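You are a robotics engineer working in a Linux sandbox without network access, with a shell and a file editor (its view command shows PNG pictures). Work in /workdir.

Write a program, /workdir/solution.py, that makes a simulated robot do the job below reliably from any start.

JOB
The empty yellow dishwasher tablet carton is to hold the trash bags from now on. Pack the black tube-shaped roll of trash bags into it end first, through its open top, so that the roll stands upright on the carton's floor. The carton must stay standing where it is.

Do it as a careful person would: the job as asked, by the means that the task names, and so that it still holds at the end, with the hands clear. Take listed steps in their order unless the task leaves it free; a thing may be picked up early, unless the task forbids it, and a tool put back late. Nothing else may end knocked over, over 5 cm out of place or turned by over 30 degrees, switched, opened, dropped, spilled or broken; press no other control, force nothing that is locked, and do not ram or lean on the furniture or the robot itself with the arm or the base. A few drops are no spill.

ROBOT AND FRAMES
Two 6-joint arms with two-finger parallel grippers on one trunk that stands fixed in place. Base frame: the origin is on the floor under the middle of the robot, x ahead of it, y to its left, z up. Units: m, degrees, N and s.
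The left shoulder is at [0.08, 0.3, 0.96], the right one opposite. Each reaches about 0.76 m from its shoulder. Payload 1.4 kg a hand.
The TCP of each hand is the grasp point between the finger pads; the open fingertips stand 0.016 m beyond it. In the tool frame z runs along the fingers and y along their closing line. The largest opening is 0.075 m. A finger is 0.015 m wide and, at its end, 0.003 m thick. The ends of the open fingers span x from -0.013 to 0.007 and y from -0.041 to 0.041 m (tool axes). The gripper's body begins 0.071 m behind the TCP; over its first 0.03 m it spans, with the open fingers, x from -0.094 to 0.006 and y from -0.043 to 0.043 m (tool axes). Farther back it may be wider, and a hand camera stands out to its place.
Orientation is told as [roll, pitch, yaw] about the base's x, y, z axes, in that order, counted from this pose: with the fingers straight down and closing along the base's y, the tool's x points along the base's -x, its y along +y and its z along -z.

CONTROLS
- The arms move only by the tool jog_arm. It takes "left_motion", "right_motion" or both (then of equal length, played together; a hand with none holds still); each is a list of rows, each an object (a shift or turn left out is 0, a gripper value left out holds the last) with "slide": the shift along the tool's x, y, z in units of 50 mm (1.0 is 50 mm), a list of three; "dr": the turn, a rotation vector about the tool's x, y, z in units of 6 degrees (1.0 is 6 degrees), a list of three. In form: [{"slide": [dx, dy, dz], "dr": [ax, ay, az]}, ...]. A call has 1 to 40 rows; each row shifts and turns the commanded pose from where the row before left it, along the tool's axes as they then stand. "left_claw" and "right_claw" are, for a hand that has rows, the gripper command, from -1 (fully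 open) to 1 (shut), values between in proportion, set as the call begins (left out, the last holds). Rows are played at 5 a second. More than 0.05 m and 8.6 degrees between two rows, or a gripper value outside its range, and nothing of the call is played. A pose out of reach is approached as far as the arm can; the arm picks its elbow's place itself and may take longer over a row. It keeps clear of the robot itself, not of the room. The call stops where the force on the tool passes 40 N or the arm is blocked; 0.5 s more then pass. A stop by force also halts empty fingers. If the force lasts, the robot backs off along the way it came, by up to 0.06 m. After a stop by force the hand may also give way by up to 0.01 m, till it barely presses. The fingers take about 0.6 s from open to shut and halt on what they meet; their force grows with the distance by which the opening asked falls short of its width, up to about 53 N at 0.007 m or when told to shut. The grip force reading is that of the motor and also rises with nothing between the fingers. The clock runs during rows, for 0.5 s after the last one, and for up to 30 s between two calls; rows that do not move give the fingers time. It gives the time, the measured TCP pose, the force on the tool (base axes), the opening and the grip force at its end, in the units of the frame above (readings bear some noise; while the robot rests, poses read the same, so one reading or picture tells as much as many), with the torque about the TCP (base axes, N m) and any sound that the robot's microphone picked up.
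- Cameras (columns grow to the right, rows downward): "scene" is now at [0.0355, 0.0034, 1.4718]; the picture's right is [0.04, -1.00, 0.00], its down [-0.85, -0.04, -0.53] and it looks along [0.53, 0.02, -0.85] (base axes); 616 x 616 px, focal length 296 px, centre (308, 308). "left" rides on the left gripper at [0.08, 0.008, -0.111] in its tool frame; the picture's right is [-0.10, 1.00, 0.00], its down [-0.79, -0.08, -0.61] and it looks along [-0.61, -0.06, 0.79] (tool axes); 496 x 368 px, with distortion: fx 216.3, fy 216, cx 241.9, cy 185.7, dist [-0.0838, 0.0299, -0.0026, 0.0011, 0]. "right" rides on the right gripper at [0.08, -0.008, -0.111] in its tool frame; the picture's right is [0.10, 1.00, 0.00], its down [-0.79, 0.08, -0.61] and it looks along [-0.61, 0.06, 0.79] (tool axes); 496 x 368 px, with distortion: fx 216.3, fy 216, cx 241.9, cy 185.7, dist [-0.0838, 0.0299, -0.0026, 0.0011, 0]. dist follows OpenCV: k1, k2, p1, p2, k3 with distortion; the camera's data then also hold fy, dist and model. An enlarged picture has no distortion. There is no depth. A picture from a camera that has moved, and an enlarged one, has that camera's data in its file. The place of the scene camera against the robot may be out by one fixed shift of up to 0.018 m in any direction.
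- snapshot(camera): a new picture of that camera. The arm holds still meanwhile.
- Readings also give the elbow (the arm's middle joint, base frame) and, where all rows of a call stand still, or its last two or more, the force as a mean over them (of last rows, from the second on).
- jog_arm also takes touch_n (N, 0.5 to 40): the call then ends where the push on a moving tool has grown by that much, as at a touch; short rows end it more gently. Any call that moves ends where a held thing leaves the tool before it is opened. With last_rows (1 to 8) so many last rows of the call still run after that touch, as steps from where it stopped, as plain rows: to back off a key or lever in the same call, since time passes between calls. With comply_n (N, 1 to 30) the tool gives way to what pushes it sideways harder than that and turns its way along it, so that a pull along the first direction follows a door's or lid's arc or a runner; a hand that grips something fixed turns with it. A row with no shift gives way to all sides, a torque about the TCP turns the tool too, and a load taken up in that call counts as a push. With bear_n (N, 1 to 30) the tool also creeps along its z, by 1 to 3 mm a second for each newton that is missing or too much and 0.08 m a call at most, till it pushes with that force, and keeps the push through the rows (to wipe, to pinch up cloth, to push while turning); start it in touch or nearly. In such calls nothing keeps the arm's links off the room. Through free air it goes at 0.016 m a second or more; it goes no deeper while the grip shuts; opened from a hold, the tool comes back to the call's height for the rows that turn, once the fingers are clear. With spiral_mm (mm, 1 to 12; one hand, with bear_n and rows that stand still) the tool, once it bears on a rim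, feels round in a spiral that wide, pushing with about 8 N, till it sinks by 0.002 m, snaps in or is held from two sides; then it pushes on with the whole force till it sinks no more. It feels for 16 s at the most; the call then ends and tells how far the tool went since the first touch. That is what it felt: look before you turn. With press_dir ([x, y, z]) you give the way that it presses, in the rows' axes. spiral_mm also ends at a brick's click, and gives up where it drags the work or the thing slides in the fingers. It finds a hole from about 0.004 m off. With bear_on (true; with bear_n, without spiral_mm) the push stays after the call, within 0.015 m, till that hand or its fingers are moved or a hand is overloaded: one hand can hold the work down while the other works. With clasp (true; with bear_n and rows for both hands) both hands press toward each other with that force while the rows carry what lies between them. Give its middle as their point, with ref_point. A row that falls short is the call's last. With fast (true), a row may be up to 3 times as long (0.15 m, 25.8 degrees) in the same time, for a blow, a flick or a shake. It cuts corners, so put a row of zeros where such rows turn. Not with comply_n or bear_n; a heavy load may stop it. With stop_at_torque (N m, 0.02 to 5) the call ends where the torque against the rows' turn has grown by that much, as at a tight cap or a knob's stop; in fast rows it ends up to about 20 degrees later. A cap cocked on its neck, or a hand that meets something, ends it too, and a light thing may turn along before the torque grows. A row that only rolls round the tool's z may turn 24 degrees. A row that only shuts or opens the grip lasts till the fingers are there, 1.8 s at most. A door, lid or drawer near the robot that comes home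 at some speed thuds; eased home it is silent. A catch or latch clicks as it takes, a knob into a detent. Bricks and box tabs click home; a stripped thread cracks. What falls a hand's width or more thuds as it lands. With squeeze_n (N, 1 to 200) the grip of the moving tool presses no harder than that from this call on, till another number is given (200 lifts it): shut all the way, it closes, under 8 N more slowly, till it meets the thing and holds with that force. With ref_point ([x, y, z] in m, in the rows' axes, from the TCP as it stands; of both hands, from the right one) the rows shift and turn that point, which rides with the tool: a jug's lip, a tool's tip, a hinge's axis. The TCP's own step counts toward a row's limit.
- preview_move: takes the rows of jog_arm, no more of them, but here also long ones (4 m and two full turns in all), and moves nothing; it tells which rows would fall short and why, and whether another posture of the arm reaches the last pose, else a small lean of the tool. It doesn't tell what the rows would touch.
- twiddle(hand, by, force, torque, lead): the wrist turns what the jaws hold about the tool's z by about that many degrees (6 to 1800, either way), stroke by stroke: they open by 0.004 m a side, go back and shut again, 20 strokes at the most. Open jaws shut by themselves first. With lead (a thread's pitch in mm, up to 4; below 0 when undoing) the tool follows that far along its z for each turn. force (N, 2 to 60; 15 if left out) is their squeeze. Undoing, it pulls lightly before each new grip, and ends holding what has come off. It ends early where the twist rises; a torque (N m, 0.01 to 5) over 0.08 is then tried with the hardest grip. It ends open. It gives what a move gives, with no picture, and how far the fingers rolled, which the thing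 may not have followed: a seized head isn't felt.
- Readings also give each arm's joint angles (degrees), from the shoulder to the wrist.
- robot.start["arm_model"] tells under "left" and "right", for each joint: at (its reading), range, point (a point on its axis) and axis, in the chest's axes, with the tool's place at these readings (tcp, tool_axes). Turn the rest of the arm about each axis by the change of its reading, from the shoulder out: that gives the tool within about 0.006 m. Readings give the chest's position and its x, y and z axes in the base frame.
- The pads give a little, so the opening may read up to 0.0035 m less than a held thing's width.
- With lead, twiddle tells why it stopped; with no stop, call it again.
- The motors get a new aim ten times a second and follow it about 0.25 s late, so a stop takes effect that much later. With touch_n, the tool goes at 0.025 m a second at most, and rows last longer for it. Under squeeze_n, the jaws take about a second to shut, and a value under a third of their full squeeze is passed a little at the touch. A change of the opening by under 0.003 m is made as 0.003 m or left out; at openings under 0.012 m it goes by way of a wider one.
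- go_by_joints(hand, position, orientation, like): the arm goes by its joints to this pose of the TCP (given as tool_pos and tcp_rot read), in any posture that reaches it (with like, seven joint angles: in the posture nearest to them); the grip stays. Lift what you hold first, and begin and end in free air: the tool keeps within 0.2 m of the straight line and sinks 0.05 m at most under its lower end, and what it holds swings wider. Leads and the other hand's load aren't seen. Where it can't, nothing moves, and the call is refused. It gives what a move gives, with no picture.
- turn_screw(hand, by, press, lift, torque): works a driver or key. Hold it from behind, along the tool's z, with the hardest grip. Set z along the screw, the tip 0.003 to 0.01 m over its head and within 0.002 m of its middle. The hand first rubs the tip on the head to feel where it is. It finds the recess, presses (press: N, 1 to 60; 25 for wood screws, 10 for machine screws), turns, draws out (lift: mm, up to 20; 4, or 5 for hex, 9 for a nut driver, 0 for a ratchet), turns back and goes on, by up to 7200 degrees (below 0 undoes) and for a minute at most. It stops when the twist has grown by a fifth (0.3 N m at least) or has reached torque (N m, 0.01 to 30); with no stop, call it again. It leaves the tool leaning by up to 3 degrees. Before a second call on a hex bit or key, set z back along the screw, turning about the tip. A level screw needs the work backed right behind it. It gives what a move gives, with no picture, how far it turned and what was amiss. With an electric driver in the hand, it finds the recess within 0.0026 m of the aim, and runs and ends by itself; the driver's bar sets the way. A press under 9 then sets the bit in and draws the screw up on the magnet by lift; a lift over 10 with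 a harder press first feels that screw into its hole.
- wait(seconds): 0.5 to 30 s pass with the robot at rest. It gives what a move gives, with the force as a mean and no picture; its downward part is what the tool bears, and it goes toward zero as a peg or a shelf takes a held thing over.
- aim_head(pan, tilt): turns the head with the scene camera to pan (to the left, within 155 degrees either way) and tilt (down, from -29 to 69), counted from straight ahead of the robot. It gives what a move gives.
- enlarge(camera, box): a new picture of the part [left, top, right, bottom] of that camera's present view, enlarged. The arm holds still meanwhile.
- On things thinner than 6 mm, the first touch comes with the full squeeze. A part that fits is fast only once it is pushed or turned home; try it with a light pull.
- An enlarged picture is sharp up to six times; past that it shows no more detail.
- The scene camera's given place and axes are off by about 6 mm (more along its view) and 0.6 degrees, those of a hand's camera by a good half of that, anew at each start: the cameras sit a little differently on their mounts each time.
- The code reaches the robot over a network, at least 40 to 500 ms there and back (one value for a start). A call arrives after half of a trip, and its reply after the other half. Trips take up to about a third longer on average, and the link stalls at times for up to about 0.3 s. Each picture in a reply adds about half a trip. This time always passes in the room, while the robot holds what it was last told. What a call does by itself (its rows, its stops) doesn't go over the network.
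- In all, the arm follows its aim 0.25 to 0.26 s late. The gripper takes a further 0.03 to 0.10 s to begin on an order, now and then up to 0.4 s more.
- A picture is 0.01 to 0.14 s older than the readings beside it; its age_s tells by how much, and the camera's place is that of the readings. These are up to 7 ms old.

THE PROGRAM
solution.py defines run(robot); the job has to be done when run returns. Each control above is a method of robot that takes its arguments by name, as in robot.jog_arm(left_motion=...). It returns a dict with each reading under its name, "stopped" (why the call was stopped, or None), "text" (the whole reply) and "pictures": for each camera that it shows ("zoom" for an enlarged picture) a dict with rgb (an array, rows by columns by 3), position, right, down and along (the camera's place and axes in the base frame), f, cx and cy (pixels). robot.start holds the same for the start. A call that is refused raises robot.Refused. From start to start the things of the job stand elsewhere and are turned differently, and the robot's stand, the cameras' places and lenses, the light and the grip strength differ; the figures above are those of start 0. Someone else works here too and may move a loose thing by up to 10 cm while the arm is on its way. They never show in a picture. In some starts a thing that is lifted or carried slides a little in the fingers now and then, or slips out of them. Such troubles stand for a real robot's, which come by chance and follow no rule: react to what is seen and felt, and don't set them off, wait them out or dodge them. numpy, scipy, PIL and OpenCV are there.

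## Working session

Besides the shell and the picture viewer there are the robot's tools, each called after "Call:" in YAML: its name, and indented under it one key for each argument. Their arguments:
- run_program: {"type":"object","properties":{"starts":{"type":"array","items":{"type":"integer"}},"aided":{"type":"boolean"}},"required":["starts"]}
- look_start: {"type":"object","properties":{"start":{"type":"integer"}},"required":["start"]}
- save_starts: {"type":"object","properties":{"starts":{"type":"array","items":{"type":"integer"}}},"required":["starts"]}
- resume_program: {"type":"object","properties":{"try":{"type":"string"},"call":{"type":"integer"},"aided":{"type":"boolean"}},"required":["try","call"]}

Start 0 reads:
time_s: 0.0
left_tool_pos: [0.3086, 0.3004, 1.0333]
left_tcp_rot: [-0.4, -1.0, 0.0]
left_force: [-0.3, -0.5, -0.6]
left_torque: [-0.01, -0.01, -0.03]
left_finger_gap: 0.075
left_grip_force: 0.1
left_joint angles: [-0.3, 4.7, 0.0, 87.4, 87.0, 89.6, -0.3]
left_elbow: [0.1019, 0.3001, 1.2229]
right_tool_pos: [0.2353, -0.4606, 1.0351]
right_tcp_rot: [-0.1, 0.4, -0.5]
right_force: [-0.1, 0.7, -0.8]
right_torque: [-0.03, 0.03, -0.02]
right_finger_gap: 0.075
right_grip_force: 0.0
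right_joint angles: [-36.0, 1.3, 0.0, 90.8, 88.2, 90.4, -35.5]
right_elbow: [0.0812, -0.3151, 1.224]
chest position: [0.0002, 0.0001, 0.96]
chest axes: [[1.0, 0.0, 0.0], [0.0, 1.0, 0.0], [0.0, 0.0, 1.0]]
head pan, tilt: [2.4, 57.9]
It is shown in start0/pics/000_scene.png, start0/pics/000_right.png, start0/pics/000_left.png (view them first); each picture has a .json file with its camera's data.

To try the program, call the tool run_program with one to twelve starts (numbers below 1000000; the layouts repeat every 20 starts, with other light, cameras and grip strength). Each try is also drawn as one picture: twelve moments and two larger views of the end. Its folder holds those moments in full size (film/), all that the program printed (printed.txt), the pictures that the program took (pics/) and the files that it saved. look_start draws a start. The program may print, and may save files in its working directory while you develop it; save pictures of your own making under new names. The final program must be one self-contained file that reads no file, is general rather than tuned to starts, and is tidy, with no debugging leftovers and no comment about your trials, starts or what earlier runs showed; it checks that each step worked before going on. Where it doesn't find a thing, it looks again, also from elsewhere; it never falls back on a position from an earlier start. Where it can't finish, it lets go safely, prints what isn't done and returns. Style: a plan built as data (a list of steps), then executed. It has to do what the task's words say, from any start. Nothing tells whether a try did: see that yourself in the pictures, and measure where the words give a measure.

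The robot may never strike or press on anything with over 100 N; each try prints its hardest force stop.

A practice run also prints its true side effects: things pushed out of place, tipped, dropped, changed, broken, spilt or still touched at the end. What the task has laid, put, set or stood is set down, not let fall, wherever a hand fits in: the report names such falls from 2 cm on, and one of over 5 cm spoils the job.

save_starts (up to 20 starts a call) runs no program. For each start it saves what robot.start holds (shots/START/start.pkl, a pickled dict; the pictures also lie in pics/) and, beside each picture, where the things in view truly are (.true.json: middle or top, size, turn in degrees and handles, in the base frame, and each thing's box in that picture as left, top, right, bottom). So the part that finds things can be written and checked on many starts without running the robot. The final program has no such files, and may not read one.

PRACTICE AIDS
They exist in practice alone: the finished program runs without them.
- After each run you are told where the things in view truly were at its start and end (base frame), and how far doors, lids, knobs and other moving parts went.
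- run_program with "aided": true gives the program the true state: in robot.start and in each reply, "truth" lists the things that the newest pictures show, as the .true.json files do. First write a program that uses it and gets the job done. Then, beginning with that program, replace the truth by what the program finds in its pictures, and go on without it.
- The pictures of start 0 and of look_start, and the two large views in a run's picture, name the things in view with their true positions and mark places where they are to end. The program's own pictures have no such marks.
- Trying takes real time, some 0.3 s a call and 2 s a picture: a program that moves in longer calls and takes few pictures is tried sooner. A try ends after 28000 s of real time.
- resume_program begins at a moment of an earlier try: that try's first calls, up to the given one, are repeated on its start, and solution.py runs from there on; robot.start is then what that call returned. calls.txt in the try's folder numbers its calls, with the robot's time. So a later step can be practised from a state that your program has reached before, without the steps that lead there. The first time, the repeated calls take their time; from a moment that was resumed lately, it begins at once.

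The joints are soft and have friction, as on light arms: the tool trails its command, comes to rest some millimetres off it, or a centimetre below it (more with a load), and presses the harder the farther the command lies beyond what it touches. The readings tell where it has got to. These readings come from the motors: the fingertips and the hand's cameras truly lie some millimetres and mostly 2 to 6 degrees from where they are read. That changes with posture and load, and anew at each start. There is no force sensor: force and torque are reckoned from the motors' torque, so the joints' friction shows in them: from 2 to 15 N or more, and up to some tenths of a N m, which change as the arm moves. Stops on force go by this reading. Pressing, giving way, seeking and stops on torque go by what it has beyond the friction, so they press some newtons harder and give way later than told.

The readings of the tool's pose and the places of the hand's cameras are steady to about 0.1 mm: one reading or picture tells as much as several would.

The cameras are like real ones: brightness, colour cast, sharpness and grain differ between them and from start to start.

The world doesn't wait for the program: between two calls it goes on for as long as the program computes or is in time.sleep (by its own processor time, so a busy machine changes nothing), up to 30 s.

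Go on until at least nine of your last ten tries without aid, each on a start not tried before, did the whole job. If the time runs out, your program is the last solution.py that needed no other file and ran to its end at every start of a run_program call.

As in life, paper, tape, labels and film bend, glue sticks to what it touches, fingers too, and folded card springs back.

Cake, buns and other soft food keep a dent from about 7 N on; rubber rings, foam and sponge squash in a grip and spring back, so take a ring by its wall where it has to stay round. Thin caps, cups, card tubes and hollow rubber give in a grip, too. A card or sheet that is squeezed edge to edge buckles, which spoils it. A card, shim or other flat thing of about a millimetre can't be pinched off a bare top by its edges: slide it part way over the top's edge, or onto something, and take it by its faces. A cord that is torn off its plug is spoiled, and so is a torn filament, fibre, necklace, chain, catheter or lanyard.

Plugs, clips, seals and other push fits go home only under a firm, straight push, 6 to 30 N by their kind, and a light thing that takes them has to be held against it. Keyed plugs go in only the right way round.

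```bash
cd /workdir; ls -laR . | head -60; for f in start0/pics/*.json; do echo $f; cat $f; echo; done; nproc; python3 -c "import cv2, numpy, scipy; print(cv2.__version__, numpy.__version__, scipy.__version__)"
```

```text
.:
total 16
drwxr-xr-x  4 agent agent 4096 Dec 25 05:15 .
drwxr-xr-x 22 root  root  4096 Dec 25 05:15 ..
drwxr-xr-x  2 agent agent 4096 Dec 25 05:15 pics
drwxr-xr-x  3 agent agent 4096 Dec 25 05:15 start0

./pics:
total 8
drwxr-xr-x 2 agent agent 4096 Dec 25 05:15 .
drwxr-xr-x 4 agent agent 4096 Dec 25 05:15 ..

./start0:
total 12
drwxr-xr-x 3 agent agent 4096 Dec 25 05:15 .
drwxr-xr-x 4 agent agent 4096 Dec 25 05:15 ..
drwxr-xr-x 2 agent agent 4096 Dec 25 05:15 pics

./start0/pics:
total 1076
drwxr-xr-x 2 agent agent   4096 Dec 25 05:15 .
drwxr-xr-x 3 agent agent   4096 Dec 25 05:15 ..
-rw-r--r-- 1 agent agent    277 Jan  1  1970 000_left.json
-rw-r--r-- 1 agent agent 238602 Jan  1  1970 000_left.png
-rw-r--r-- 1 agent agent    274 Jan  1  1970 000_right.json
-rw-r--r-- 1 agent agent 258853 Jan  1  1970 000_right.png
-rw-r--r-- 1 agent agent    196 Jan  1  1970 000_scene.json
-rw-r--r-- 1 agent agent 577235 Jan  1  1970 000_scene.png
start0/pics/000_left.json
{"position": [0.2263, 0.3093, 1.1419], "right": [0.0973, 0.9952, -0.0058], "down": [0.7768, -0.0723, 0.6257], "along": [0.6223, -0.0654, -0.78], "f": 216.3, "cx": 241.9, "cy": 185.7, "fy": 216.0, "dist": [-0.0838, 0.0299, -0.0026, 0.0011, 0], "model": "radial", "age_s": 0.029}
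start0/pics/000_right.json
{"position": [0.1562, -0.467, 1.1454], "right": [-0.0887, 0.996, -0.0024], "down": [0.7918, 0.072, 0.6065], "along": [0.6043, 0.052, -0.795], "f": 216.3, "cx": 241.9, "cy": 185.7, "fy": 216.0, "dist": [-0.0838, 0.0299, -0.0026, 0.0011, 0], "model": "radial", "age_s": 0.042}
start0/pics/000_scene.json
{"position": [0.0355, 0.0034, 1.4718], "right": [0.0414, -0.9991, 0.0], "down": [-0.8467, -0.0351, -0.531], "along": [0.5305, 0.022, -0.8474], "f": 296.2, "cx": 308.0, "cy": 308.0, "age_s": 0.037}
2
4.12.0 2.3.5 1.16.1
```

View /workdir/start0/pics/000_scene.png

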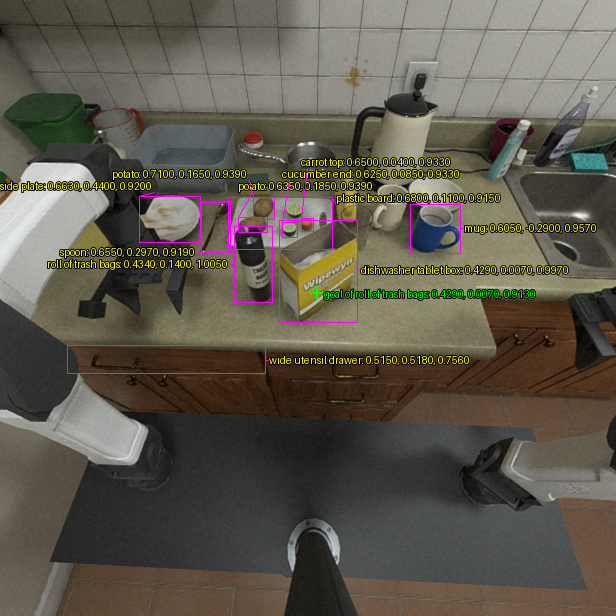

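View /workdir/start0/pics/000_right.png

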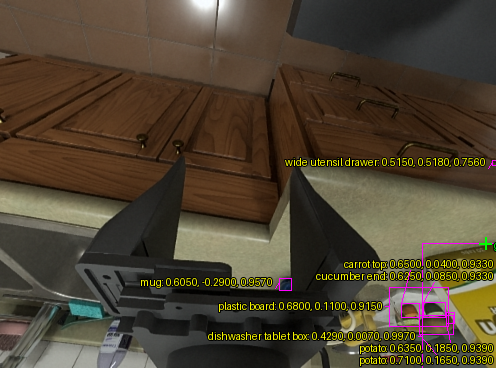

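View /workdir/start0/pics/000_left.png

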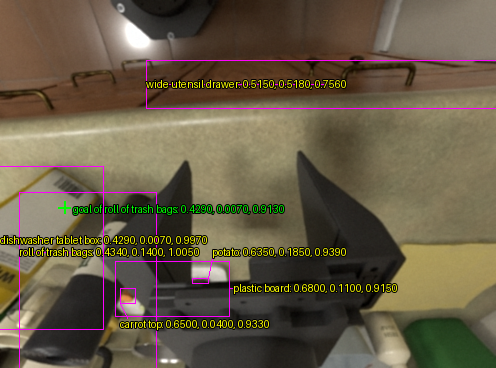

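Call:
save_starts:
  starts: [0,1,2,3,4,5,6,7,8,9,10,11,12,13,14,15,16,17,18,19]

```text
shots/0: start.pkl, pics/000_scene.true.json, pics/000_right.true.json, pics/000_left.true.json
shots/1: start.pkl, pics/000_scene.true.json, pics/000_right.true.json, pics/000_left.true.json
shots/2: start.pkl, pics/000_scene.true.json, pics/000_right.true.json, pics/000_left.true.json
shots/3: start.pkl, pics/000_scene.true.json, pics/000_right.true.json, pics/000_left.true.json
shots/4: start.pkl, pics/000_scene.true.json, pics/000_right.true.json, pics/000_left.true.json
shots/5: start.pkl, pics/000_scene.true.json, pics/000_right.true.json, pics/000_left.true.json
shots/6: start.pkl, pics/000_scene.true.json, pics/000_right.true.json, pics/000_left.true.json
shots/7: start.pkl, pics/000_scene.true.json, pics/000_right.true.json, pics/000_left.true.json
shots/8: start.pkl, pics/000_scene.true.json, pics/000_right.true.json, pics/000_left.true.json
shots/9: start.pkl, pics/000_scene.true.json, pics/000_right.true.json, pics/000_left.true.json
shots/10: start.pkl, pics/000_scene.true.json, pics/000_right.true.json, pics/000_left.true.json
shots/11: start.pkl, pics/000_scene.true.json, pics/000_right.true.json, pics/000_left.true.json
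shots/12: start.pkl, pics/000_scene.true.json, pics/000_right.true.json, pics/000_left.true.json
shots/13: start.pkl, pics/000_scene.true.json, pics/000_right.true.json, pics/000_left.true.json
shots/14: start.pkl, pics/000_scene.true.json, pics/000_right.true.json, pics/000_left.true.json
shots/15: start.pkl, pics/000_scene.true.json, pics/000_right.true.json, pics/000_left.true.json
shots/16: start.pkl, pics/000_scene.true.json, pics/000_right.true.json, pics/000_left.true.json
shots/17: start.pkl, pics/000_scene.true.json, pics/000_right.true.json, pics/000_left.true.json
shots/18: start.pkl, pics/000_scene.true.json, pics/000_right.true.json, pics/000_left.true.json
shots/19: start.pkl, pics/000_scene.true.json, pics/000_right.true.json, pics/000_left.true.json
```

```bash
cd /workdir; ls -la shots/0 shots/0/pics; cat shots/0/pics/000_scene.true.json; python3 -c "
import pickle
s=pickle.load(open('shots/0/start.pkl','rb'))
for k,v in s.items():
    if k=='pictures':
        for c,p in v.items(): print(c,{a:(b if a!='rgb' else b.shape) for a,b in p.items()})
    else: print(k,':',v)
"
```

```text
shots/0:
total 2200
drwxr-xr-x  3 agent agent    4096 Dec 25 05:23 .
drwxr-xr-x 22 agent agent    4096 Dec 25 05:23 ..
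drwxr-xr-x  2 agent agent    4096 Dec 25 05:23 pics
-rw-r--r--  1 agent agent 2238433 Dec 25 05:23 start.pkl

shots/0/pics:
total 1096
drwxr-xr-x 2 agent agent   4096 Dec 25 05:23 .
drwxr-xr-x 3 agent agent   4096 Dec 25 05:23 ..
-rw-r--r-- 1 agent agent    277 Jan  1  1970 000_left.json
-rw-r--r-- 1 agent agent 237073 Jan  1  1970 000_left.png
-rw-r--r-- 1 agent agent   1955 Jan  1  1970 000_left.true.json
-rw-r--r-- 1 agent agent    274 Jan  1  1970 000_right.json
-rw-r--r-- 1 agent agent 255581 Jan  1  1970 000_right.png
-rw-r--r-- 1 agent agent   2015 Jan  1  1970 000_right.true.json
-rw-r--r-- 1 agent agent    196 Jan  1  1970 000_scene.json
-rw-r--r-- 1 agent agent 591718 Jan  1  1970 000_scene.png
-rw-r--r-- 1 agent agent   2101 Jan  1  1970 000_scene.true.json
{"time_s": 0.0, "things": [{"name": "roll of trash bags", "centre": [0.434, 0.14, 1.005], "size": [0.052, 0.052, 0.19], "yaw": -46.0, "tilt": 0, "foot_top_z": [0.91, 1.1], "box": [234, 226, 272, 302]}, {"name": "tab box", "top": [0.429, 0.007, 0.913], "size": [0.14, 0.062], "yaw": 129.0}, {"name": "dishwasher tablet box", "centre": [0.429, 0.007, 0.997], "size": [0.15, 0.072, 0.175], "yaw": 129.0, "tilt": 0, "foot_top_z": [0.91, 1.085], "box": [279, 220, 357, 322]}, {"name": "potato", "centre": [0.635, 0.185, 0.939], "size": [0.076, 0.052, 0.036], "yaw": -70.0, "tilt": 0, "foot_top_z": [0.921, 0.957], "box": [238, 217, 267, 232]}, {"name": "spoon", "centre": [0.655, 0.297, 0.919], "size": [0.189, 0.039, 0.018], "yaw": -10.0, "tilt": 0, "foot_top_z": [0.91, 0.928], "handles": [[0.629, 0.301, 0.918]], "box": [201, 202, 230, 252]}, {"name": "cucumber end", "centre": [0.625, 0.085, 0.933], "size": [0.038, 0.038, 0.025], "yaw": -90.0, "tilt": 0, "foot_top_z": [0.921, 0.946], "box": [282, 222, 297, 237]}, {"name":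 "side plate", "centre": [0.663, 0.44, 0.92], "size": [0.2, 0.197, 0.02], "yaw": -90.0, "tilt": 0, "foot_top_z": [0.91, 0.93], "box": [139, 196, 200, 242]}, {"name": "wide utensil drawer", "centre": [0.515, 0.518, 0.756], "handles": [[0.284, 0.518, 0.776]], "moves": "slides", "axis": [-1.0, 0.0, 0.0], "now": 0.0, "shut_open": [0.0, 0.42], "box": [67, 345, 265, 373]}, {"name": "mug", "centre": [0.605, -0.29, 0.957], "size": [0.116, 0.078, 0.095], "yaw": -130.0, "tilt": 0, "foot_top_z": [0.91, 1.005], "handles": [[0.571, -0.331, 0.965]], "box": [410, 204, 460, 253]}, {"name": "plastic board", "centre": [0.68, 0.11, 0.915], "size": [0.28, 0.2, 0.011], "yaw": -90.0, "tilt": 0, "foot_top_z": [0.91, 0.921], "box": [228, 197, 332, 249]}, {"name": "potato", "centre": [0.71, 0.165, 0.939], "size": [0.076, 0.052, 0.036], "yaw": -20.0, "tilt": 0, "foot_top_z": [0.921, 0.957], "box": [253, 197, 274, 219]}, {"name": "carrot top", "centre": [0.65, 0.04, 0.933], "size": [0.033, 0.033, 0.024], "yaw": -90.0, "tilt": 0, "foot_top_z": [0.921, 0.945], "box": [301, 218, 313, 231]}]}stopped : None
text : time_s: 0.0
left_tool_pos: [0.3086, 0.3004, 1.0333]
left_tcp_rot: [-0.4, -1.0, 0.0]
left_force: [-0.3, -0.5, -0.6]
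left_torque: [-0.01, -0.01, -0.03]
left_finger_gap: 0.075
left_grip_force: 0.1
left_joint angles: [-0.3, 4.7, 0.0, 87.4, 87.0, 89.6, -0.3]
left_elbow: [0.1019, 0.3001, 1.2229]
right_tool_pos: [0.2353, -0.4606, 1.0351]
right_tcp_rot: [-0.1, 0.4, -0.5]
right_force: [-0.1, 0.7, -0.8]
right_torque: [-0.03, 0.03, -0.02]
right_finger_gap: 0.075
right_grip_force: 0.0
right_joint angles: [-36.0, 1.3, 0.0, 90.8, 88.2, 90.4, -35.5]
right_elbow: [0.0812, -0.3151, 1.224]
chest position: [0.0002, 0.0001, 0.96]
chest axes: [[1.0, 0.0, 0.0], [0.0, 1.0, 0.0], [0.0, 0.0, 1.0]]
head pan, tilt: [2.4, 57.9]
time_s : 0.0
left_tool_pos : [0.3086, 0.3004, 1.0333]
left_tcp_rot : [-0.4, -1.0, 0.0]
left_force : [-0.3, -0.5, -0.6]
left_torque : [-0.01, -0.01, -0.03]
left_finger_gap : 0.075
left_grip_force : 0.1
left_joint angles : [-0.3, 4.7, 0.0, 87.4, 87.0, 89.6, -0.3]
left_elbow : [0.1019, 0.3001, 1.2229]
right_tool_pos : [0.2353, -0.4606, 1.0351]
right_tcp_rot : [-0.1, 0.4, -0.5]
right_force : [-0.1, 0.7, -0.8]
right_torque : [-0.03, 0.03, -0.02]
right_finger_gap : 0.075
right_grip_force : 0.0
right_joint angles : [-36.0, 1.3, 0.0, 90.8, 88.2, 90.4, -35.5]
right_elbow : [0.0812, -0.3151, 1.224]
chest position : [0.0002, 0.0001, 0.96]
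chest axes : [[1.0, 0.0, 0.0], [0.0, 1.0, 0.0], [0.0, 0.0, 1.0]]
head pan, tilt : [2.4, 57.9]
scene {'position': array([0.0355, 0.0034, 1.4718]), 'right': array([ 0.0414, -0.9991,  0.    ]), 'down': array([-0.8467, -0.0351, -0.531 ]), 'along': array([ 0.5305,  0.022 , -0.8474]), 'f': 296.2, 'cx': 308.0, 'cy': 308.0, 'age_s': 0.037, 'rgb': (616, 616, 3)}
right {'position': array([ 0.1562, -0.467 ,  1.1454]), 'right': array([-0.0887,  0.996 , -0.0024]), 'down': array([0.7918, 0.072 , 0.6065]), 'along': array([ 0.6043,  0.052 , -0.795 ]), 'f': 216.3, 'cx': 241.9, 'cy': 185.7, 'fy': 216.0, 'dist': array([-0.0838,  0.0299, -0.0026,  0.0011,  0.    ]), 'model': 'radial', 'age_s': 0.042, 'rgb': (368, 496, 3)}
left {'position': array([0.2263, 0.3093, 1.1419]), 'right': array([ 0.0973,  0.9952, -0.0058]), 'down': array([ 0.7768, -0.0723,  0.6257]), 'along': array([ 0.6223, -0.0654, -0.78  ]), 'f': 216.3, 'cx': 241.9, 'cy': 185.7, 'fy': 216.0, 'dist': array([-0.0838,  0.0299, -0.0026,  0.0011,  0.    ]), 'model': 'radial', 'age_s': 0.029, 'rgb': (368, 496, 3)}
arm_model : {'left': {'at': [-0.33, 4.71, 0.0, 87.36, 86.98, 89.6, -0.31], 'range': [[-148.0, 173.0], [-88.0, 118.0], [0.0, 0.0], [2.0, 175.0], [-88.0, 88.0], [2.0, 178.0], [-118.0, 118.0]], 'point': [[0.06, 0.3, -0.0409], [0.08, 0.3001, 0.0], [0.08, 0.3001, 0.0], [0.1017, 0.3002, 0.2631], [0.3487, 0.3016, 0.3143], [0.3894, 0.3019, 0.2409], [0.3505, 0.3014, 0.205]], 'axis': [[0.0, 0.0, -1.0], [-0.0057, 1.0, 0.0], [0.0, 0.0, 0.0], [-0.0057, 1.0, 0.0], [-0.0057, 1.0, 0.0], [0.9998, 0.0057, 0.0167], [-0.0167, 0.0069, 0.9998]], 'slides': [False, False, False, False, False, False, False], 'tcp': [0.3087, 0.3005, 0.0733], 'tool_axes': [[-0.9999, -0.0003, -0.0167], [-0.0002, 1.0, -0.0069], [0.0167, -0.0069, -0.9998]]}, 'right': {'at':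 [-36.03, 1.3, 0.0, 90.76, 88.19, 90.36, -35.53], 'range': [[-148.0, 173.0], [-88.0, 118.0], [0.0, 0.0], [2.0, 175.0], [-88.0, 88.0], [2.0, 178.0], [-118.0, 118.0]], 'point': [[0.06, -0.3, -0.0409], [0.0762, -0.3117, 0.0], [0.0762, -0.3117, 0.0], [0.081, -0.3153, 0.2639], [0.2808, -0.4606, 0.3151], [0.3124, -0.4836, 0.2409], [0.2803, -0.4605, 0.2058]], 'axis': [[0.0, 0.0, 1.0], [0.5882, 0.8087, 0.0], [0.0, 0.0, 0.0], [0.5882, 0.8087, 0.0], [0.5882, 0.8087, 0.0], [-0.8087, 0.5882, 0.0043], [-0.0071, -0.0025, -1.0]], 'slides': [False, False, False, False, False, False, False], 'tcp': [0.2353, -0.4604, 0.0751], 'tool_axes': [[-0.9999, 0.0087, 0.0071], [0.0087, 1.0, -0.0026], [-0.0071, -0.0025, -1.0]]}}
```

```bash
cd /workdir; python3 -c "
import json,pickle,numpy as np
from PIL import Image
for i in range(20):
    t=json.load(open(f'shots/{i}/pics/000_scene.true.json'))['things']
    s=pickle.load(open(f'shots/{i}/start.pkl','rb'))
    r=[x for x in t if x['name']=='roll of trash bags']
    b=[x for x in t if x['name']=='dishwasher tablet box']
    tb=[x for x in t if x['name']=='tab box']
    print(i,[(x['centre'],x['size'],x['tilt'],x['foot_top_z']) for x in r],[(x['centre'],x['size'],x['yaw']) for x in b],[(x['top'][2],x['size']) for x in tb])
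    print('    ',s['left_tool_pos'],s['left_tcp_rot'],s['right_tool_pos'],s['right_tcp_rot'],s['chest position'],s['head pan, tilt'],s['pictures']['scene']['position'],s['pictures']['scene']['f'])
for k in range(5):
    ims=[Image.open(f'shots/{i}/pics/000_scene.png') for i in range(4*k,4*k+4)]
    W=Image.new('RGB',(1232,1232))
    for j,im in enumerate(ims): W.paste(im,((j%2)*616,(j//2)*616))
    W.save(f'/tmp/m{k}.png')
"
```

```text
0 [([0.434, 0.14, 1.005], [0.052, 0.052, 0.19], 0, [0.91, 1.1])] [([0.429, 0.007, 0.997], [0.15, 0.072, 0.175], 129.0)] [(0.913, [0.14, 0.062])]
     [0.3086, 0.3004, 1.0333] [-0.4, -1.0, 0.0] [0.2353, -0.4606, 1.0351] [-0.1, 0.4, -0.5] [0.0002, 0.0001, 0.96] [2.4, 57.9] [0.0355 0.0034 1.4718] 296.2
1 [([0.47, 0.281, 1.005], [0.052, 0.052, 0.19], 0, [0.91, 1.1])] [([0.44, -0.057, 0.997], [0.15, 0.072, 0.175], 124.0)] []
     [0.2666, 0.5821, 0.8887] [0.6, -0.1, 0.1] [0.3097, -0.3029, 0.8866] [-0.3, -1.1, 0.0] [-0.0, 0.0002, 0.9601] [16.3, 52.9] [0.0391 0.0249 1.4793] 264.0
2 [([0.485, 0.121, 1.005], [0.052, 0.052, 0.19], 0, [0.91, 1.1])] [([0.422, -0.085, 0.997], [0.15, 0.072, 0.175], -47.0)] [(0.913, [0.14, 0.062])]
     [0.3069, 0.3024, 0.8846] [0.4, -0.3, 0.0] [0.3067, -0.3023, 0.8842] [-0.3, -0.3, 0.0] [-0.0, 0.0, 0.9601] [-1.4, 53.2] [ 0.0422 -0.0021  1.4789] 277.8
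3 [([0.447, 0.099, 1.005], [0.052, 0.052, 0.19], 0, [0.91, 1.1])] [([0.553, -0.061, 0.997], [0.15, 0.072, 0.175], 9.0)] [(0.913, [0.14, 0.062])]
     [0.3065, 0.3004, 0.8854] [-0.4, -0.2, 0.0] [0.3076, -0.3026, 0.8847] [-0.4, -0.5, -0.1] [0.0, -0.0, 0.9599] [11.2, 47.8] [0.0472 0.0184 1.4875] 239.4
4 [([0.46, 0.25, 1.005], [0.052, 0.052, 0.19], 0, [0.91, 1.1])] [([0.506, -0.098, 0.997], [0.15, 0.072, 0.175], -10.0)] [(0.913, [0.14, 0.062])]
     [0.2929, 0.3761, 0.8853] [-0.3, -0.3, -0.4] [0.3072, -0.3023, 0.8846] [-0.3, -0.4, 0.0] [0.0001, 0.0002, 0.9601] [1.2, 54.0] [0.0411 0.0018 1.4775] 251.1
5 [([0.563, 0.018, 1.005], [0.052, 0.052, 0.19], 0, [0.91, 1.1])] [([0.476, -0.06, 0.997], [0.15, 0.072, 0.175], -90.0)] [(0.913, [0.14, 0.062])]
     [0.3056, 0.2997, 0.8844] [0.3, 0.0, -0.4] [0.3043, -0.3002, 0.8842] [-0.3, 0.4, 0.4] [0.0001, 0.0001, 0.9601] [9.9, 38.6] [0.0571 0.018  1.5035] 232.0
6 [([0.508, 0.3, 1.005], [0.052, 0.052, 0.19], 0, [0.91, 1.1])] [([0.539, 0.057, 0.997], [0.15, 0.072, 0.175], 80.0)] [(0.913, [0.14, 0.062])]
     [0.306, 0.302, 0.8858] [0.3, -0.1, -0.1] [0.3085, -0.2988, 0.8848] [0.4, -0.7, 0.3] [-0.0, 0.0002, 0.9601] [11.3, 41.7] [0.0537 0.02   1.498 ] 304.7
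7 [([0.454, 0.072, 1.005], [0.052, 0.052, 0.19], 0, [0.91, 1.1])] [([0.422, -0.141, 0.997], [0.15, 0.072, 0.175], -127.0)] []
     [0.3069, 0.3001, 0.8842] [-0.5, -0.3, 0.1] [0.3064, -0.2997, 0.8844] [-0.3, -0.2, 0.6] [0.0001, 0.0, 0.9601] [5.6, 54.5] [0.0401 0.0084 1.4768] 278.8
8 [([0.491, 0.071, 1.005], [0.052, 0.052, 0.19], 0, [0.91, 1.1])] [([0.507, -0.065, 0.997], [0.15, 0.072, 0.175], -177.0)] [(0.913, [0.14, 0.062])]
     [0.3063, 0.3005, 0.8852] [-0.3, -0.2, -0.1] [0.3059, -0.3006, 0.8843] [0.3, -0.1, 0.0] [0.0001, -0.0003, 0.9599] [5.5, 43.6] [0.0532 0.0095 1.4946] 258.7
9 [([0.538, 0.203, 1.005], [0.052, 0.052, 0.19], 0, [0.91, 1.1])] [([0.414, -0.074, 0.997], [0.15, 0.072, 0.175], -114.0)] [(0.913, [0.14, 0.062])]
     [0.3063, 0.2979, 0.8851] [-0.4, -0.2, -0.4] [0.3063, -0.3024, 0.8844] [-0.3, -0.2, -0.1] [-0.0001, 0.0, 0.9601] [2.4, 55.6] [0.0389 0.0035 1.4751] 243.5
10 [([0.533, 0.205, 1.005], [0.052, 0.052, 0.19], 0, [0.91, 1.1])] [([0.471, -0.096, 0.997], [0.15, 0.072, 0.175], -79.0)] [(0.913, [0.14, 0.062])]
     [0.3071, 0.3005, 0.885] [0.4, -0.4, -0.4] [0.3064, -0.3007, 0.8847] [-0.3, -0.3, 0.4] [-0.0, -0.0, 0.9599] [4.6, 42.8] [0.0542 0.0081 1.4959] 299.4
11 [([0.573, 0.059, 1.005], [0.052, 0.052, 0.19], 0, [0.91, 1.1])] [([0.417, -0.126, 0.997], [0.15, 0.072, 0.175], -73.0)] [(0.913, [0.14, 0.062])]
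     [0.3061, 0.3024, 0.8852] [0.4, -0.2, 0.0] [0.3062, -0.3004, 0.8844] [0.3, -0.2, 0.0] [0.0, 0.0, 0.96] [-8.8, 56.3] [ 0.0371 -0.0129  1.4743] 271.5
12 [([0.431, 0.132, 1.005], [0.052, 0.052, 0.19], 0, [0.91, 1.1])] [([0.452, -0.055, 0.997], [0.15, 0.072, 0.175], -167.0)] [(0.913, [0.14, 0.062])]
     [0.3084, 0.3024, 0.885] [0.4, -0.7, 0.0] [0.306, -0.2974, 0.8845] [0.4, -0.1, 0.5] [0.0002, -0.0, 0.9601] [5.3, 60.2] [0.032  0.0072 1.4687] 281.4
13 [([0.551, 0.244, 1.005], [0.052, 0.052, 0.19], 0, [0.91, 1.1])] [([0.46, -0.025, 0.997], [0.15, 0.072, 0.175], -130.0)] [(0.913, [0.14, 0.062])]
     [0.3053, 0.2984, 0.885] [-0.3, 0.0, -0.7] [0.307, -0.2979, 0.8847] [0.5, -0.4, 0.5] [0.0, -0.0001, 0.9599] [12.0, 47.6] [0.0472 0.0198 1.4878] 268.7
14 [([0.581, 0.064, 1.005], [0.052, 0.052, 0.19], 0, [0.91, 1.1])] [([0.447, -0.179, 0.997], [0.15, 0.072, 0.175], -81.0)] [(0.913, [0.14, 0.062])]
     [0.3075, 0.2979, 0.8853] [-0.4, -0.5, -0.6] [0.3066, -0.3013, 0.8844] [0.1, -0.2, 0.1] [-0.0, 0.0, 0.9599] [-9.2, 42.1] [ 0.054  -0.0161  1.4973] 272.0
15 [([0.518, 0.194, 1.005], [0.052, 0.052, 0.19], 0, [0.91, 1.1])] [([0.505, -0.074, 0.997], [0.15, 0.072, 0.175], 120.0)] [(0.913, [0.14, 0.062])]
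     [0.3022, 0.2974, 0.8883] [-0.5, 0.8, -0.6] [0.3074, -0.3024, 0.8846] [-0.3, -0.5, -0.1] [-0.0, 0.0, 0.9601] [-2.5, 47.6] [ 0.0492 -0.0041  1.4878] 297.5
16 [([0.561, 0.098, 1.005], [0.052, 0.052, 0.19], 0, [0.91, 1.1])] [([0.472, -0.06, 0.997], [0.15, 0.072, 0.175], 19.0)] [(0.913, [0.14, 0.062])]
     [0.3027, 0.3005, 0.89] [0.4, 0.7, -0.5] [0.3064, -0.3002, 0.8845] [-0.4, -0.3, 0.4] [0.0002, 0.0, 0.9601] [0.2, 48.1] [4.8600e-02 3.0000e-04 1.4868e+00] 242.8
17 [([0.558, 0.214, 1.005], [0.052, 0.052, 0.19], 0, [0.91, 1.1])] [([0.519, -0.053, 0.997], [0.15, 0.072, 0.175], 161.0)] [(0.913, [0.14, 0.062])]
     [0.3077, 0.3013, 0.8852] [0.4, -0.6, -0.2] [0.3028, -0.3002, 0.8846] [-0.3, 0.7, 0.5] [-0.0, -0.0002, 0.9599] [0.6, 40.4] [5.6900e-02 1.1000e-03 1.5002e+00] 310.8
18 [([0.416, 0.123, 1.005], [0.052, 0.052, 0.19], 0, [0.91, 1.1])] [([0.382, -0.132, 0.997], [0.15, 0.072, 0.175], 68.0)] []
     [0.3061, 0.3022, 1.0327] [0.5, -0.1, -0.1] [0.2376, -0.4609, 1.0337] [0.2, -0.2, -0.3] [0.0001, -0.0001, 0.9601] [6.0, 50.2] [0.0456 0.0096 1.4834] 292.4
19 [([0.565, 0.215, 1.005], [0.052, 0.052, 0.19], 0, [0.91, 1.1])] [([0.414, -0.098, 0.997], [0.15, 0.072, 0.175], 42.0)] []
     [0.3052, 0.3004, 0.8868] [-0.3, 0.1, -0.1] [0.3056, -0.3003, 0.8845] [0.4, 0.0, 0.0] [0.0, -0.0003, 0.9599] [8.8, 49.6] [0.0457 0.0141 1.4844] 309.3
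```

View /tmp/m0.png

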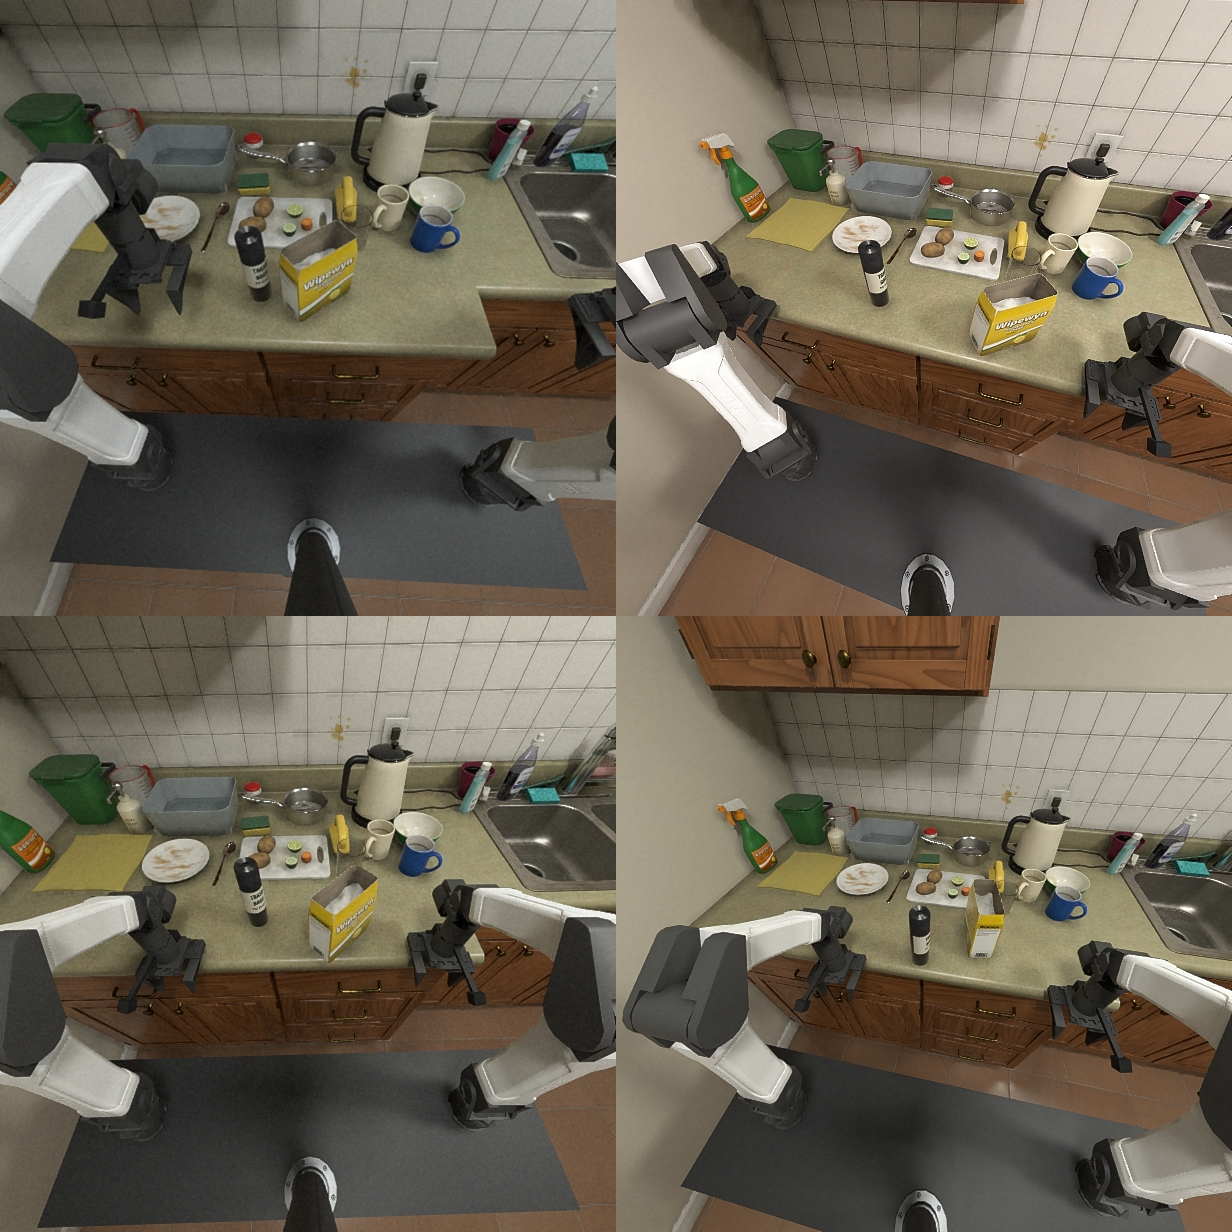

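```bash
cd /workdir; python3 -c "
import json,pickle,numpy as np
from PIL import Image
W=Image.new('RGB',(5*300,4*300))
for i in range(20):
    t=json.load(open(f'shots/{i}/pics/000_scene.true.json'))['things']
    b=[x for x in t if x['name']=='dishwasher tablet box'][0]['box']
    cx,cy=(b[0]+b[2])//2,(b[1]+b[3])//2
    im=Image.open(f'shots/{i}/pics/000_scene.png').crop((cx-60,cy-60,cx+60,cy+60)).resize((300,300),Image.LANCZOS)
    W.paste(im,((i%5)*300,(i//5)*300))
W.save('/tmp/boxes.png')
"
```

```text
(no output)
```

View /tmp/boxes.png

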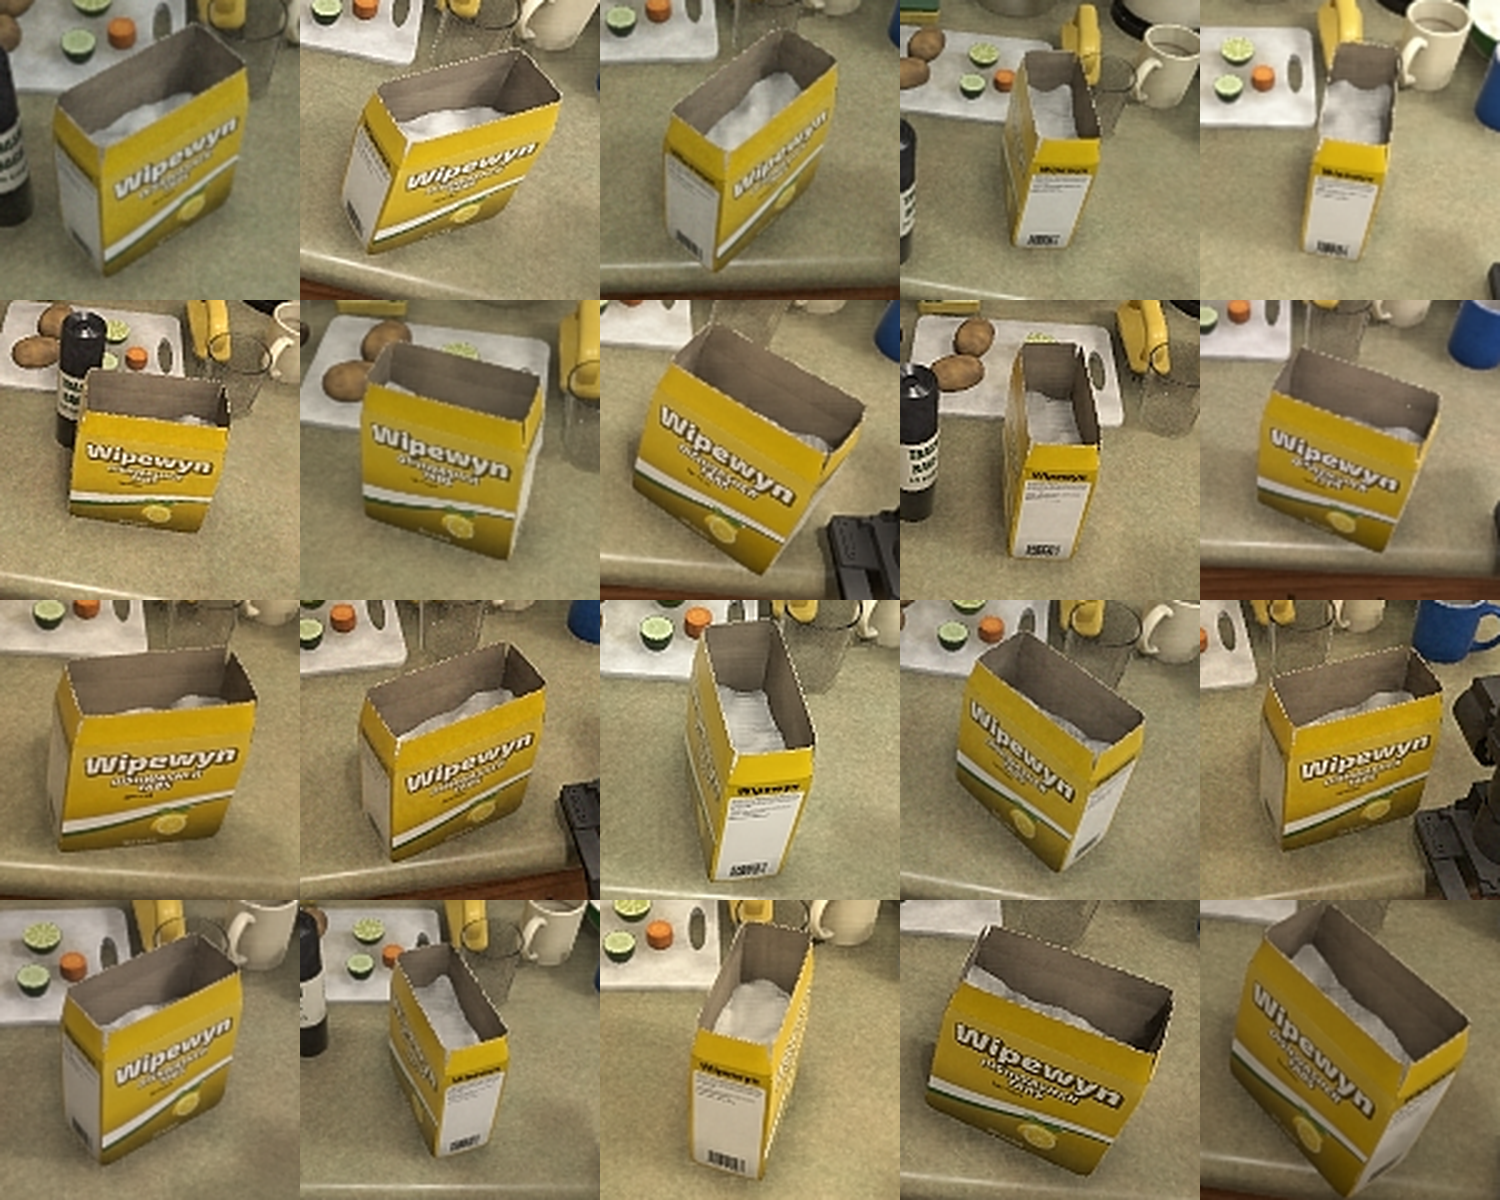

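View /tmp/m1.png

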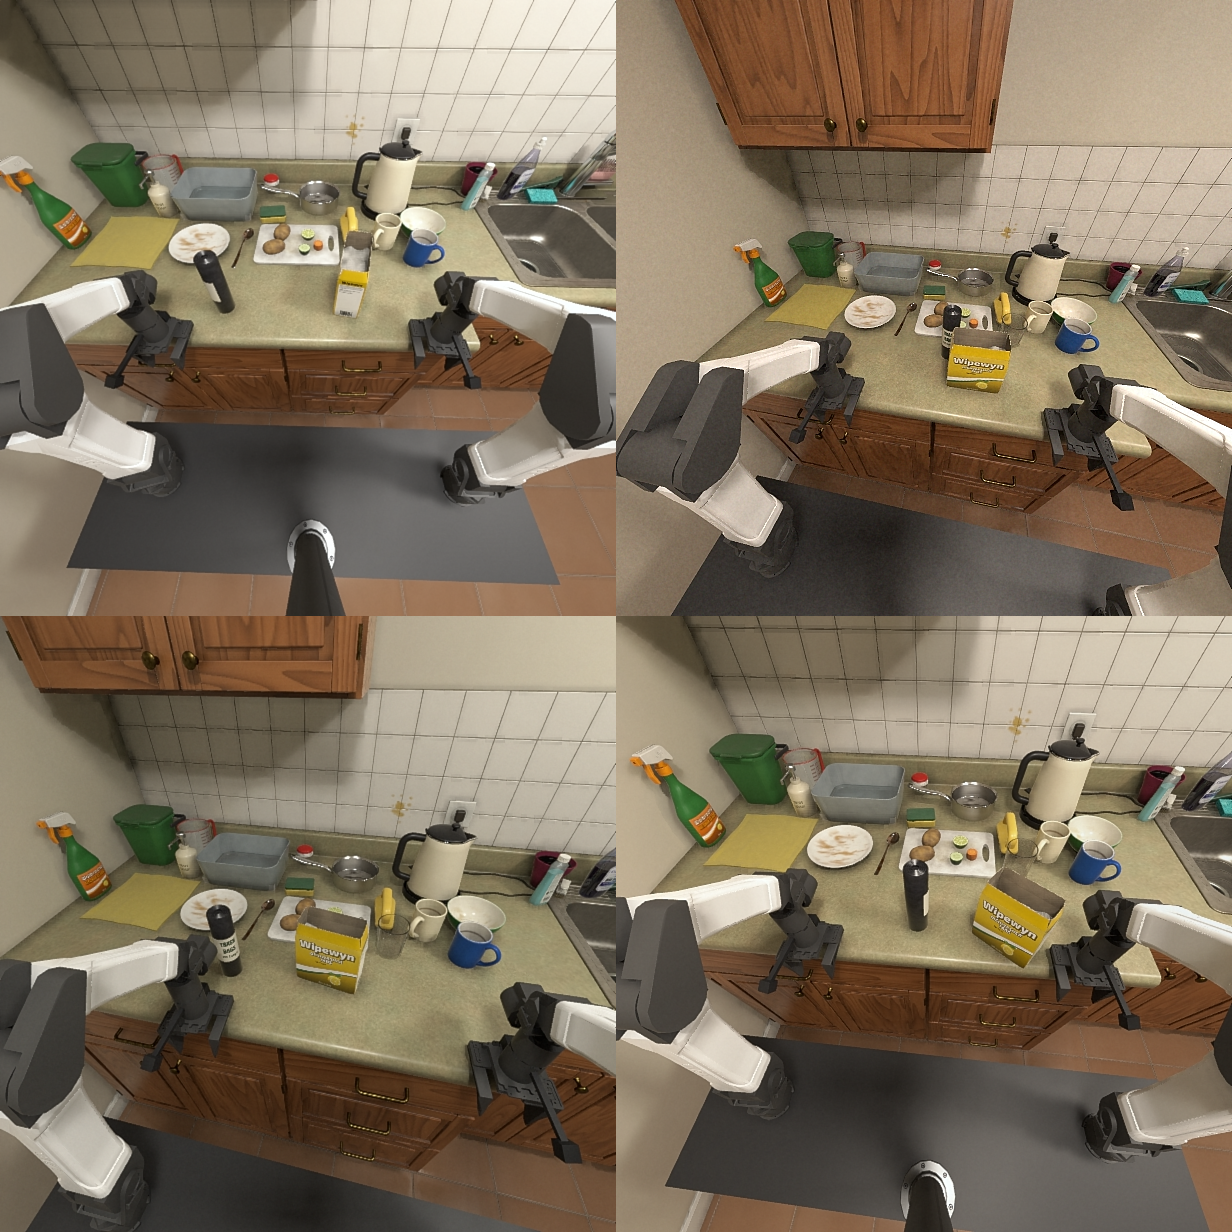

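```bash
mkdir -p /workdir/dev; cd /workdir; cat > dev/kin.py <<'EOF'
import numpy as np, pickle, json
from scipy.spatial.transform import Rotation as Rot
from scipy.optimize import least_squares
R0=np.diag([-1.,1,-1])
def rpy(r): return Rot.from_euler('xyz',r,degrees=True).as_matrix()@R0
def to_rpy(R): return Rot.from_matrix(R@R0.T).as_euler('xyz',degrees=True)
def tool(az,down,roll=0):
    return Rot.from_euler('z',az,degrees=True).as_matrix()@Rot.from_euler('y',down-90,degrees=True).as_matrix()@R0@Rot.from_euler('z',roll,degrees=True).as_matrix()
class Arm:
    def __init__(s,m,chest):
        s.at=np.array(m['at']);s.rng=np.array(m['range']);s.pt=np.array(m['point'])+chest;s.ax=np.array(m['axis'])
        s.tcp=np.array(m['tcp'])+chest;s.R=np.array(m['tool_axes']).T
        s.idx=[i for i in range(7) if s.rng[i,1]>s.rng[i,0]]
    def fk(s,q):
        p=s.tcp.copy();R=s.R.copy()
        for i in s.idx[::-1]:
            M=Rot.from_rotvec(s.ax[i]/np.linalg.norm(s.ax[i])*np.radians(q[i]-s.at[i])).as_matrix()
            p=s.pt[i]+M@(p-s.pt[i]);R=M@R
        return p,R
    def ik(s,p,R,q0=None):
        q=np.array(q0 if q0 is not None else [0,0,0,90,0,90,0],float)
        def f(x):
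            q[s.idx]=x;a,B=s.fk(q)
            return np.r_[a-p,0.2*Rot.from_matrix(B@R.T).as_rotvec()]
        r=least_squares(f,q[s.idx].copy(),bounds=(s.rng[s.idx,0],s.rng[s.idx,1]))
        q[s.idx]=r.x
        return q.copy(),np.linalg.norm(r.fun)
def load(i):
    s=pickle.load(open(f'/workdir/shots/{i}/start.pkl','rb'))
    t=json.load(open(f'/workdir/shots/{i}/pics/000_scene.true.json'))['things']
    return s,{x['name']:x for x in t}
EOF
cat > dev/reach.py <<'EOF'
from kin import *
np.set_printoptions(precision=0,suppress=True,linewidth=150)
for i in range(20):
    s,t=load(i)
    out=[]
    for hand,sy in(('left',.3),('right',-.3)):
        A=Arm(s['arm_model'][hand],np.array(s['chest position']))
        c=np.array(t['dishwasher tablet box']['centre']);r=np.array(t['roll of trash bags']['centre'])
        az=np.degrees(np.arctan2(c[1]-sy,c[0]-.06))
        best=None
        for d in range(-20,60,5):
            q,e=A.ik(np.array([c[0],c[1],1.285]),tool(az,d))
            if e<1e-3: best=(d,q)
        az2=np.degrees(np.arctan2(r[1]-sy,r[0]-.06))
        ok=[d for d in range(-20,91,10) if A.ik(np.array([r[0],r[1],1.085]),tool(az2,d))[1]<1e-3]
        out.append(f"{hand} dC={np.hypot(c[0]-.06,c[1]-sy):.2f} az={az:.0f} maxdown={best[0] if best else None} dR={np.hypot(r[0]-.06,r[1]-sy):.2f} {ok[:1]+ok[-1:]}")
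    print(i,' | '.join(out))
A=Arm(s['arm_model']['left'],np.array(s['chest position']))
for d in (.35,.45,.5,.55,.6,.63,.66):
    print(d,[ (A.ik(np.array([.06+d,.3,z]),tool(0,0))[0],round(A.ik(np.array([.06+d,.3,z]),tool(0,0))[1],3)) for z in (1.09,1.285)])
EOF
cd dev; python3 reach.py
```

```text
0 left dC=0.47 az=-38 maxdown=20 dR=0.41 [-20, 60] | right dC=0.48 az=40 maxdown=20 dR=0.58 [-20, 40]
1 left dC=0.52 az=-43 maxdown=15 dR=0.41 [-20, 60] | right dC=0.45 az=33 maxdown=20 dR=0.71 [-20, 10]
2 left dC=0.53 az=-47 maxdown=15 dR=0.46 [-20, 60] | right dC=0.42 az=31 maxdown=25 dR=0.60 [-20, 30]
3 left dC=0.61 az=-36 maxdown=0 dR=0.44 [-20, 60] | right dC=0.55 az=26 maxdown=10 dR=0.56 [-20, 40]
4 left dC=0.60 az=-42 maxdown=0 dR=0.40 [-20, 70] | right dC=0.49 az=24 maxdown=20 dR=0.68 [-20, 20]
5 left dC=0.55 az=-41 maxdown=10 dR=0.58 [-20, 40] | right dC=0.48 az=30 maxdown=20 dR=0.60 [-20, 30]
6 left dC=0.54 az=-27 maxdown=10 dR=0.45 [-20, 60] | right dC=0.60 az=37 maxdown=0 dR=0.75 [-20, 0]
7 left dC=0.57 az=-51 maxdown=5 dR=0.46 [-20, 60] | right dC=0.40 az=24 maxdown=25 dR=0.54 [-20, 40]
8 left dC=0.58 az=-39 maxdown=5 dR=0.49 [-20, 50] | right dC=0.51 az=28 maxdown=15 dR=0.57 [-20, 40]
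9 left dC=0.51 az=-47 maxdown=15 dR=0.49 [-20, 50] | right dC=0.42 az=33 maxdown=25 dR=0.69 [-20, 10]
10 left dC=0.57 az=-44 maxdown=5 dR=0.48 [-20, 50] | right dC=0.46 az=26 maxdown=20 dR=0.69 [-20, 10]
11 left dC=0.56 az=-50 maxdown=10 dR=0.57 [-20, 40] | right dC=0.40 az=26 maxdown=25 dR=0.63 [-20, 30]
12 left dC=0.53 az=-42 maxdown=15 dR=0.41 [-20, 60] | right dC=0.46 az=32 maxdown=20 dR=0.57 [-20, 40]
13 left dC=0.52 az=-39 maxdown=15 dR=0.49 [-20, 50] | right dC=0.49 az=35 maxdown=20 dR=0.73 [-20, 0]
14 left dC=0.62 az=-51 maxdown=0 dR=0.57 [-20, 40] | right dC=0.41 az=17 maxdown=25 dR=0.64 [-20, 30]
15 left dC=0.58 az=-40 maxdown=5 dR=0.47 [-20, 60] | right dC=0.50 az=27 maxdown=15 dR=0.67 [-20, 20]
16 left dC=0.55 az=-41 maxdown=10 dR=0.54 [-20, 40] | right dC=0.48 az=30 maxdown=20 dR=0.64 [-20, 20]
17 left dC=0.58 az=-38 maxdown=5 dR=0.51 [-20, 50] | right dC=0.52 az=28 maxdown=15 dR=0.72 [-20, 10]
18 left dC=0.54 az=-53 maxdown=10 dR=0.40 [-20, 70] | right dC=0.36 az=28 maxdown=30 dR=0.55 [-20, 40]
19 left dC=0.53 az=-48 maxdown=10 dR=0.51 [-20, 50] | right dC=0.41 az=30 maxdown=25 dR=0.72 [-20, 10]
0.35 [(array([ -0., -37.,   0., 149., -22.,  90.,  -0.]), np.float64(0.0)), (array([ -0., -28.,   0.,  99.,  19.,  90.,  -0.]), np.float64(0.0))]
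0.45 [(array([ -0., -10.,   0., 134., -34.,  90.,  -0.]), np.float64(0.0)), (array([-0., -8.,  0., 87., 12., 90., -0.]), np.float64(0.0))]
0.5 [(array([ -0.,   1.,   0., 124., -35.,  90.,  -0.]), np.float64(0.0)), (array([-0.,  2.,  0., 77., 11., 90., -0.]), np.float64(0.0))]
0.55 [(array([ -0.,  11.,   0., 112., -33.,  90.,  -0.]), np.float64(0.0)), (array([-0., 14.,  0., 63., 13., 90., -0.]), np.float64(0.0))]
0.6 [(array([ -0.,  22.,   0.,  98., -30.,  90.,  -0.]), np.float64(0.0)), (array([-0., 29.,  0., 41., 20., 90., -0.]), np.float64(0.0))]
0.63 [(array([ -0.,  28.,   0.,  89., -27.,  90.,  -0.]), np.float64(0.0)), (array([-0., 45.,  0., 14., 30., 90., -0.]), np.float64(0.004))]
0.66 [(array([ -0.,  35.,   0.,  79., -23.,  90.,  -0.]), np.float64(0.0)), (array([-0., 48.,  0., 14., 24., 90.,  0.]), np.float64(0.02))]
```

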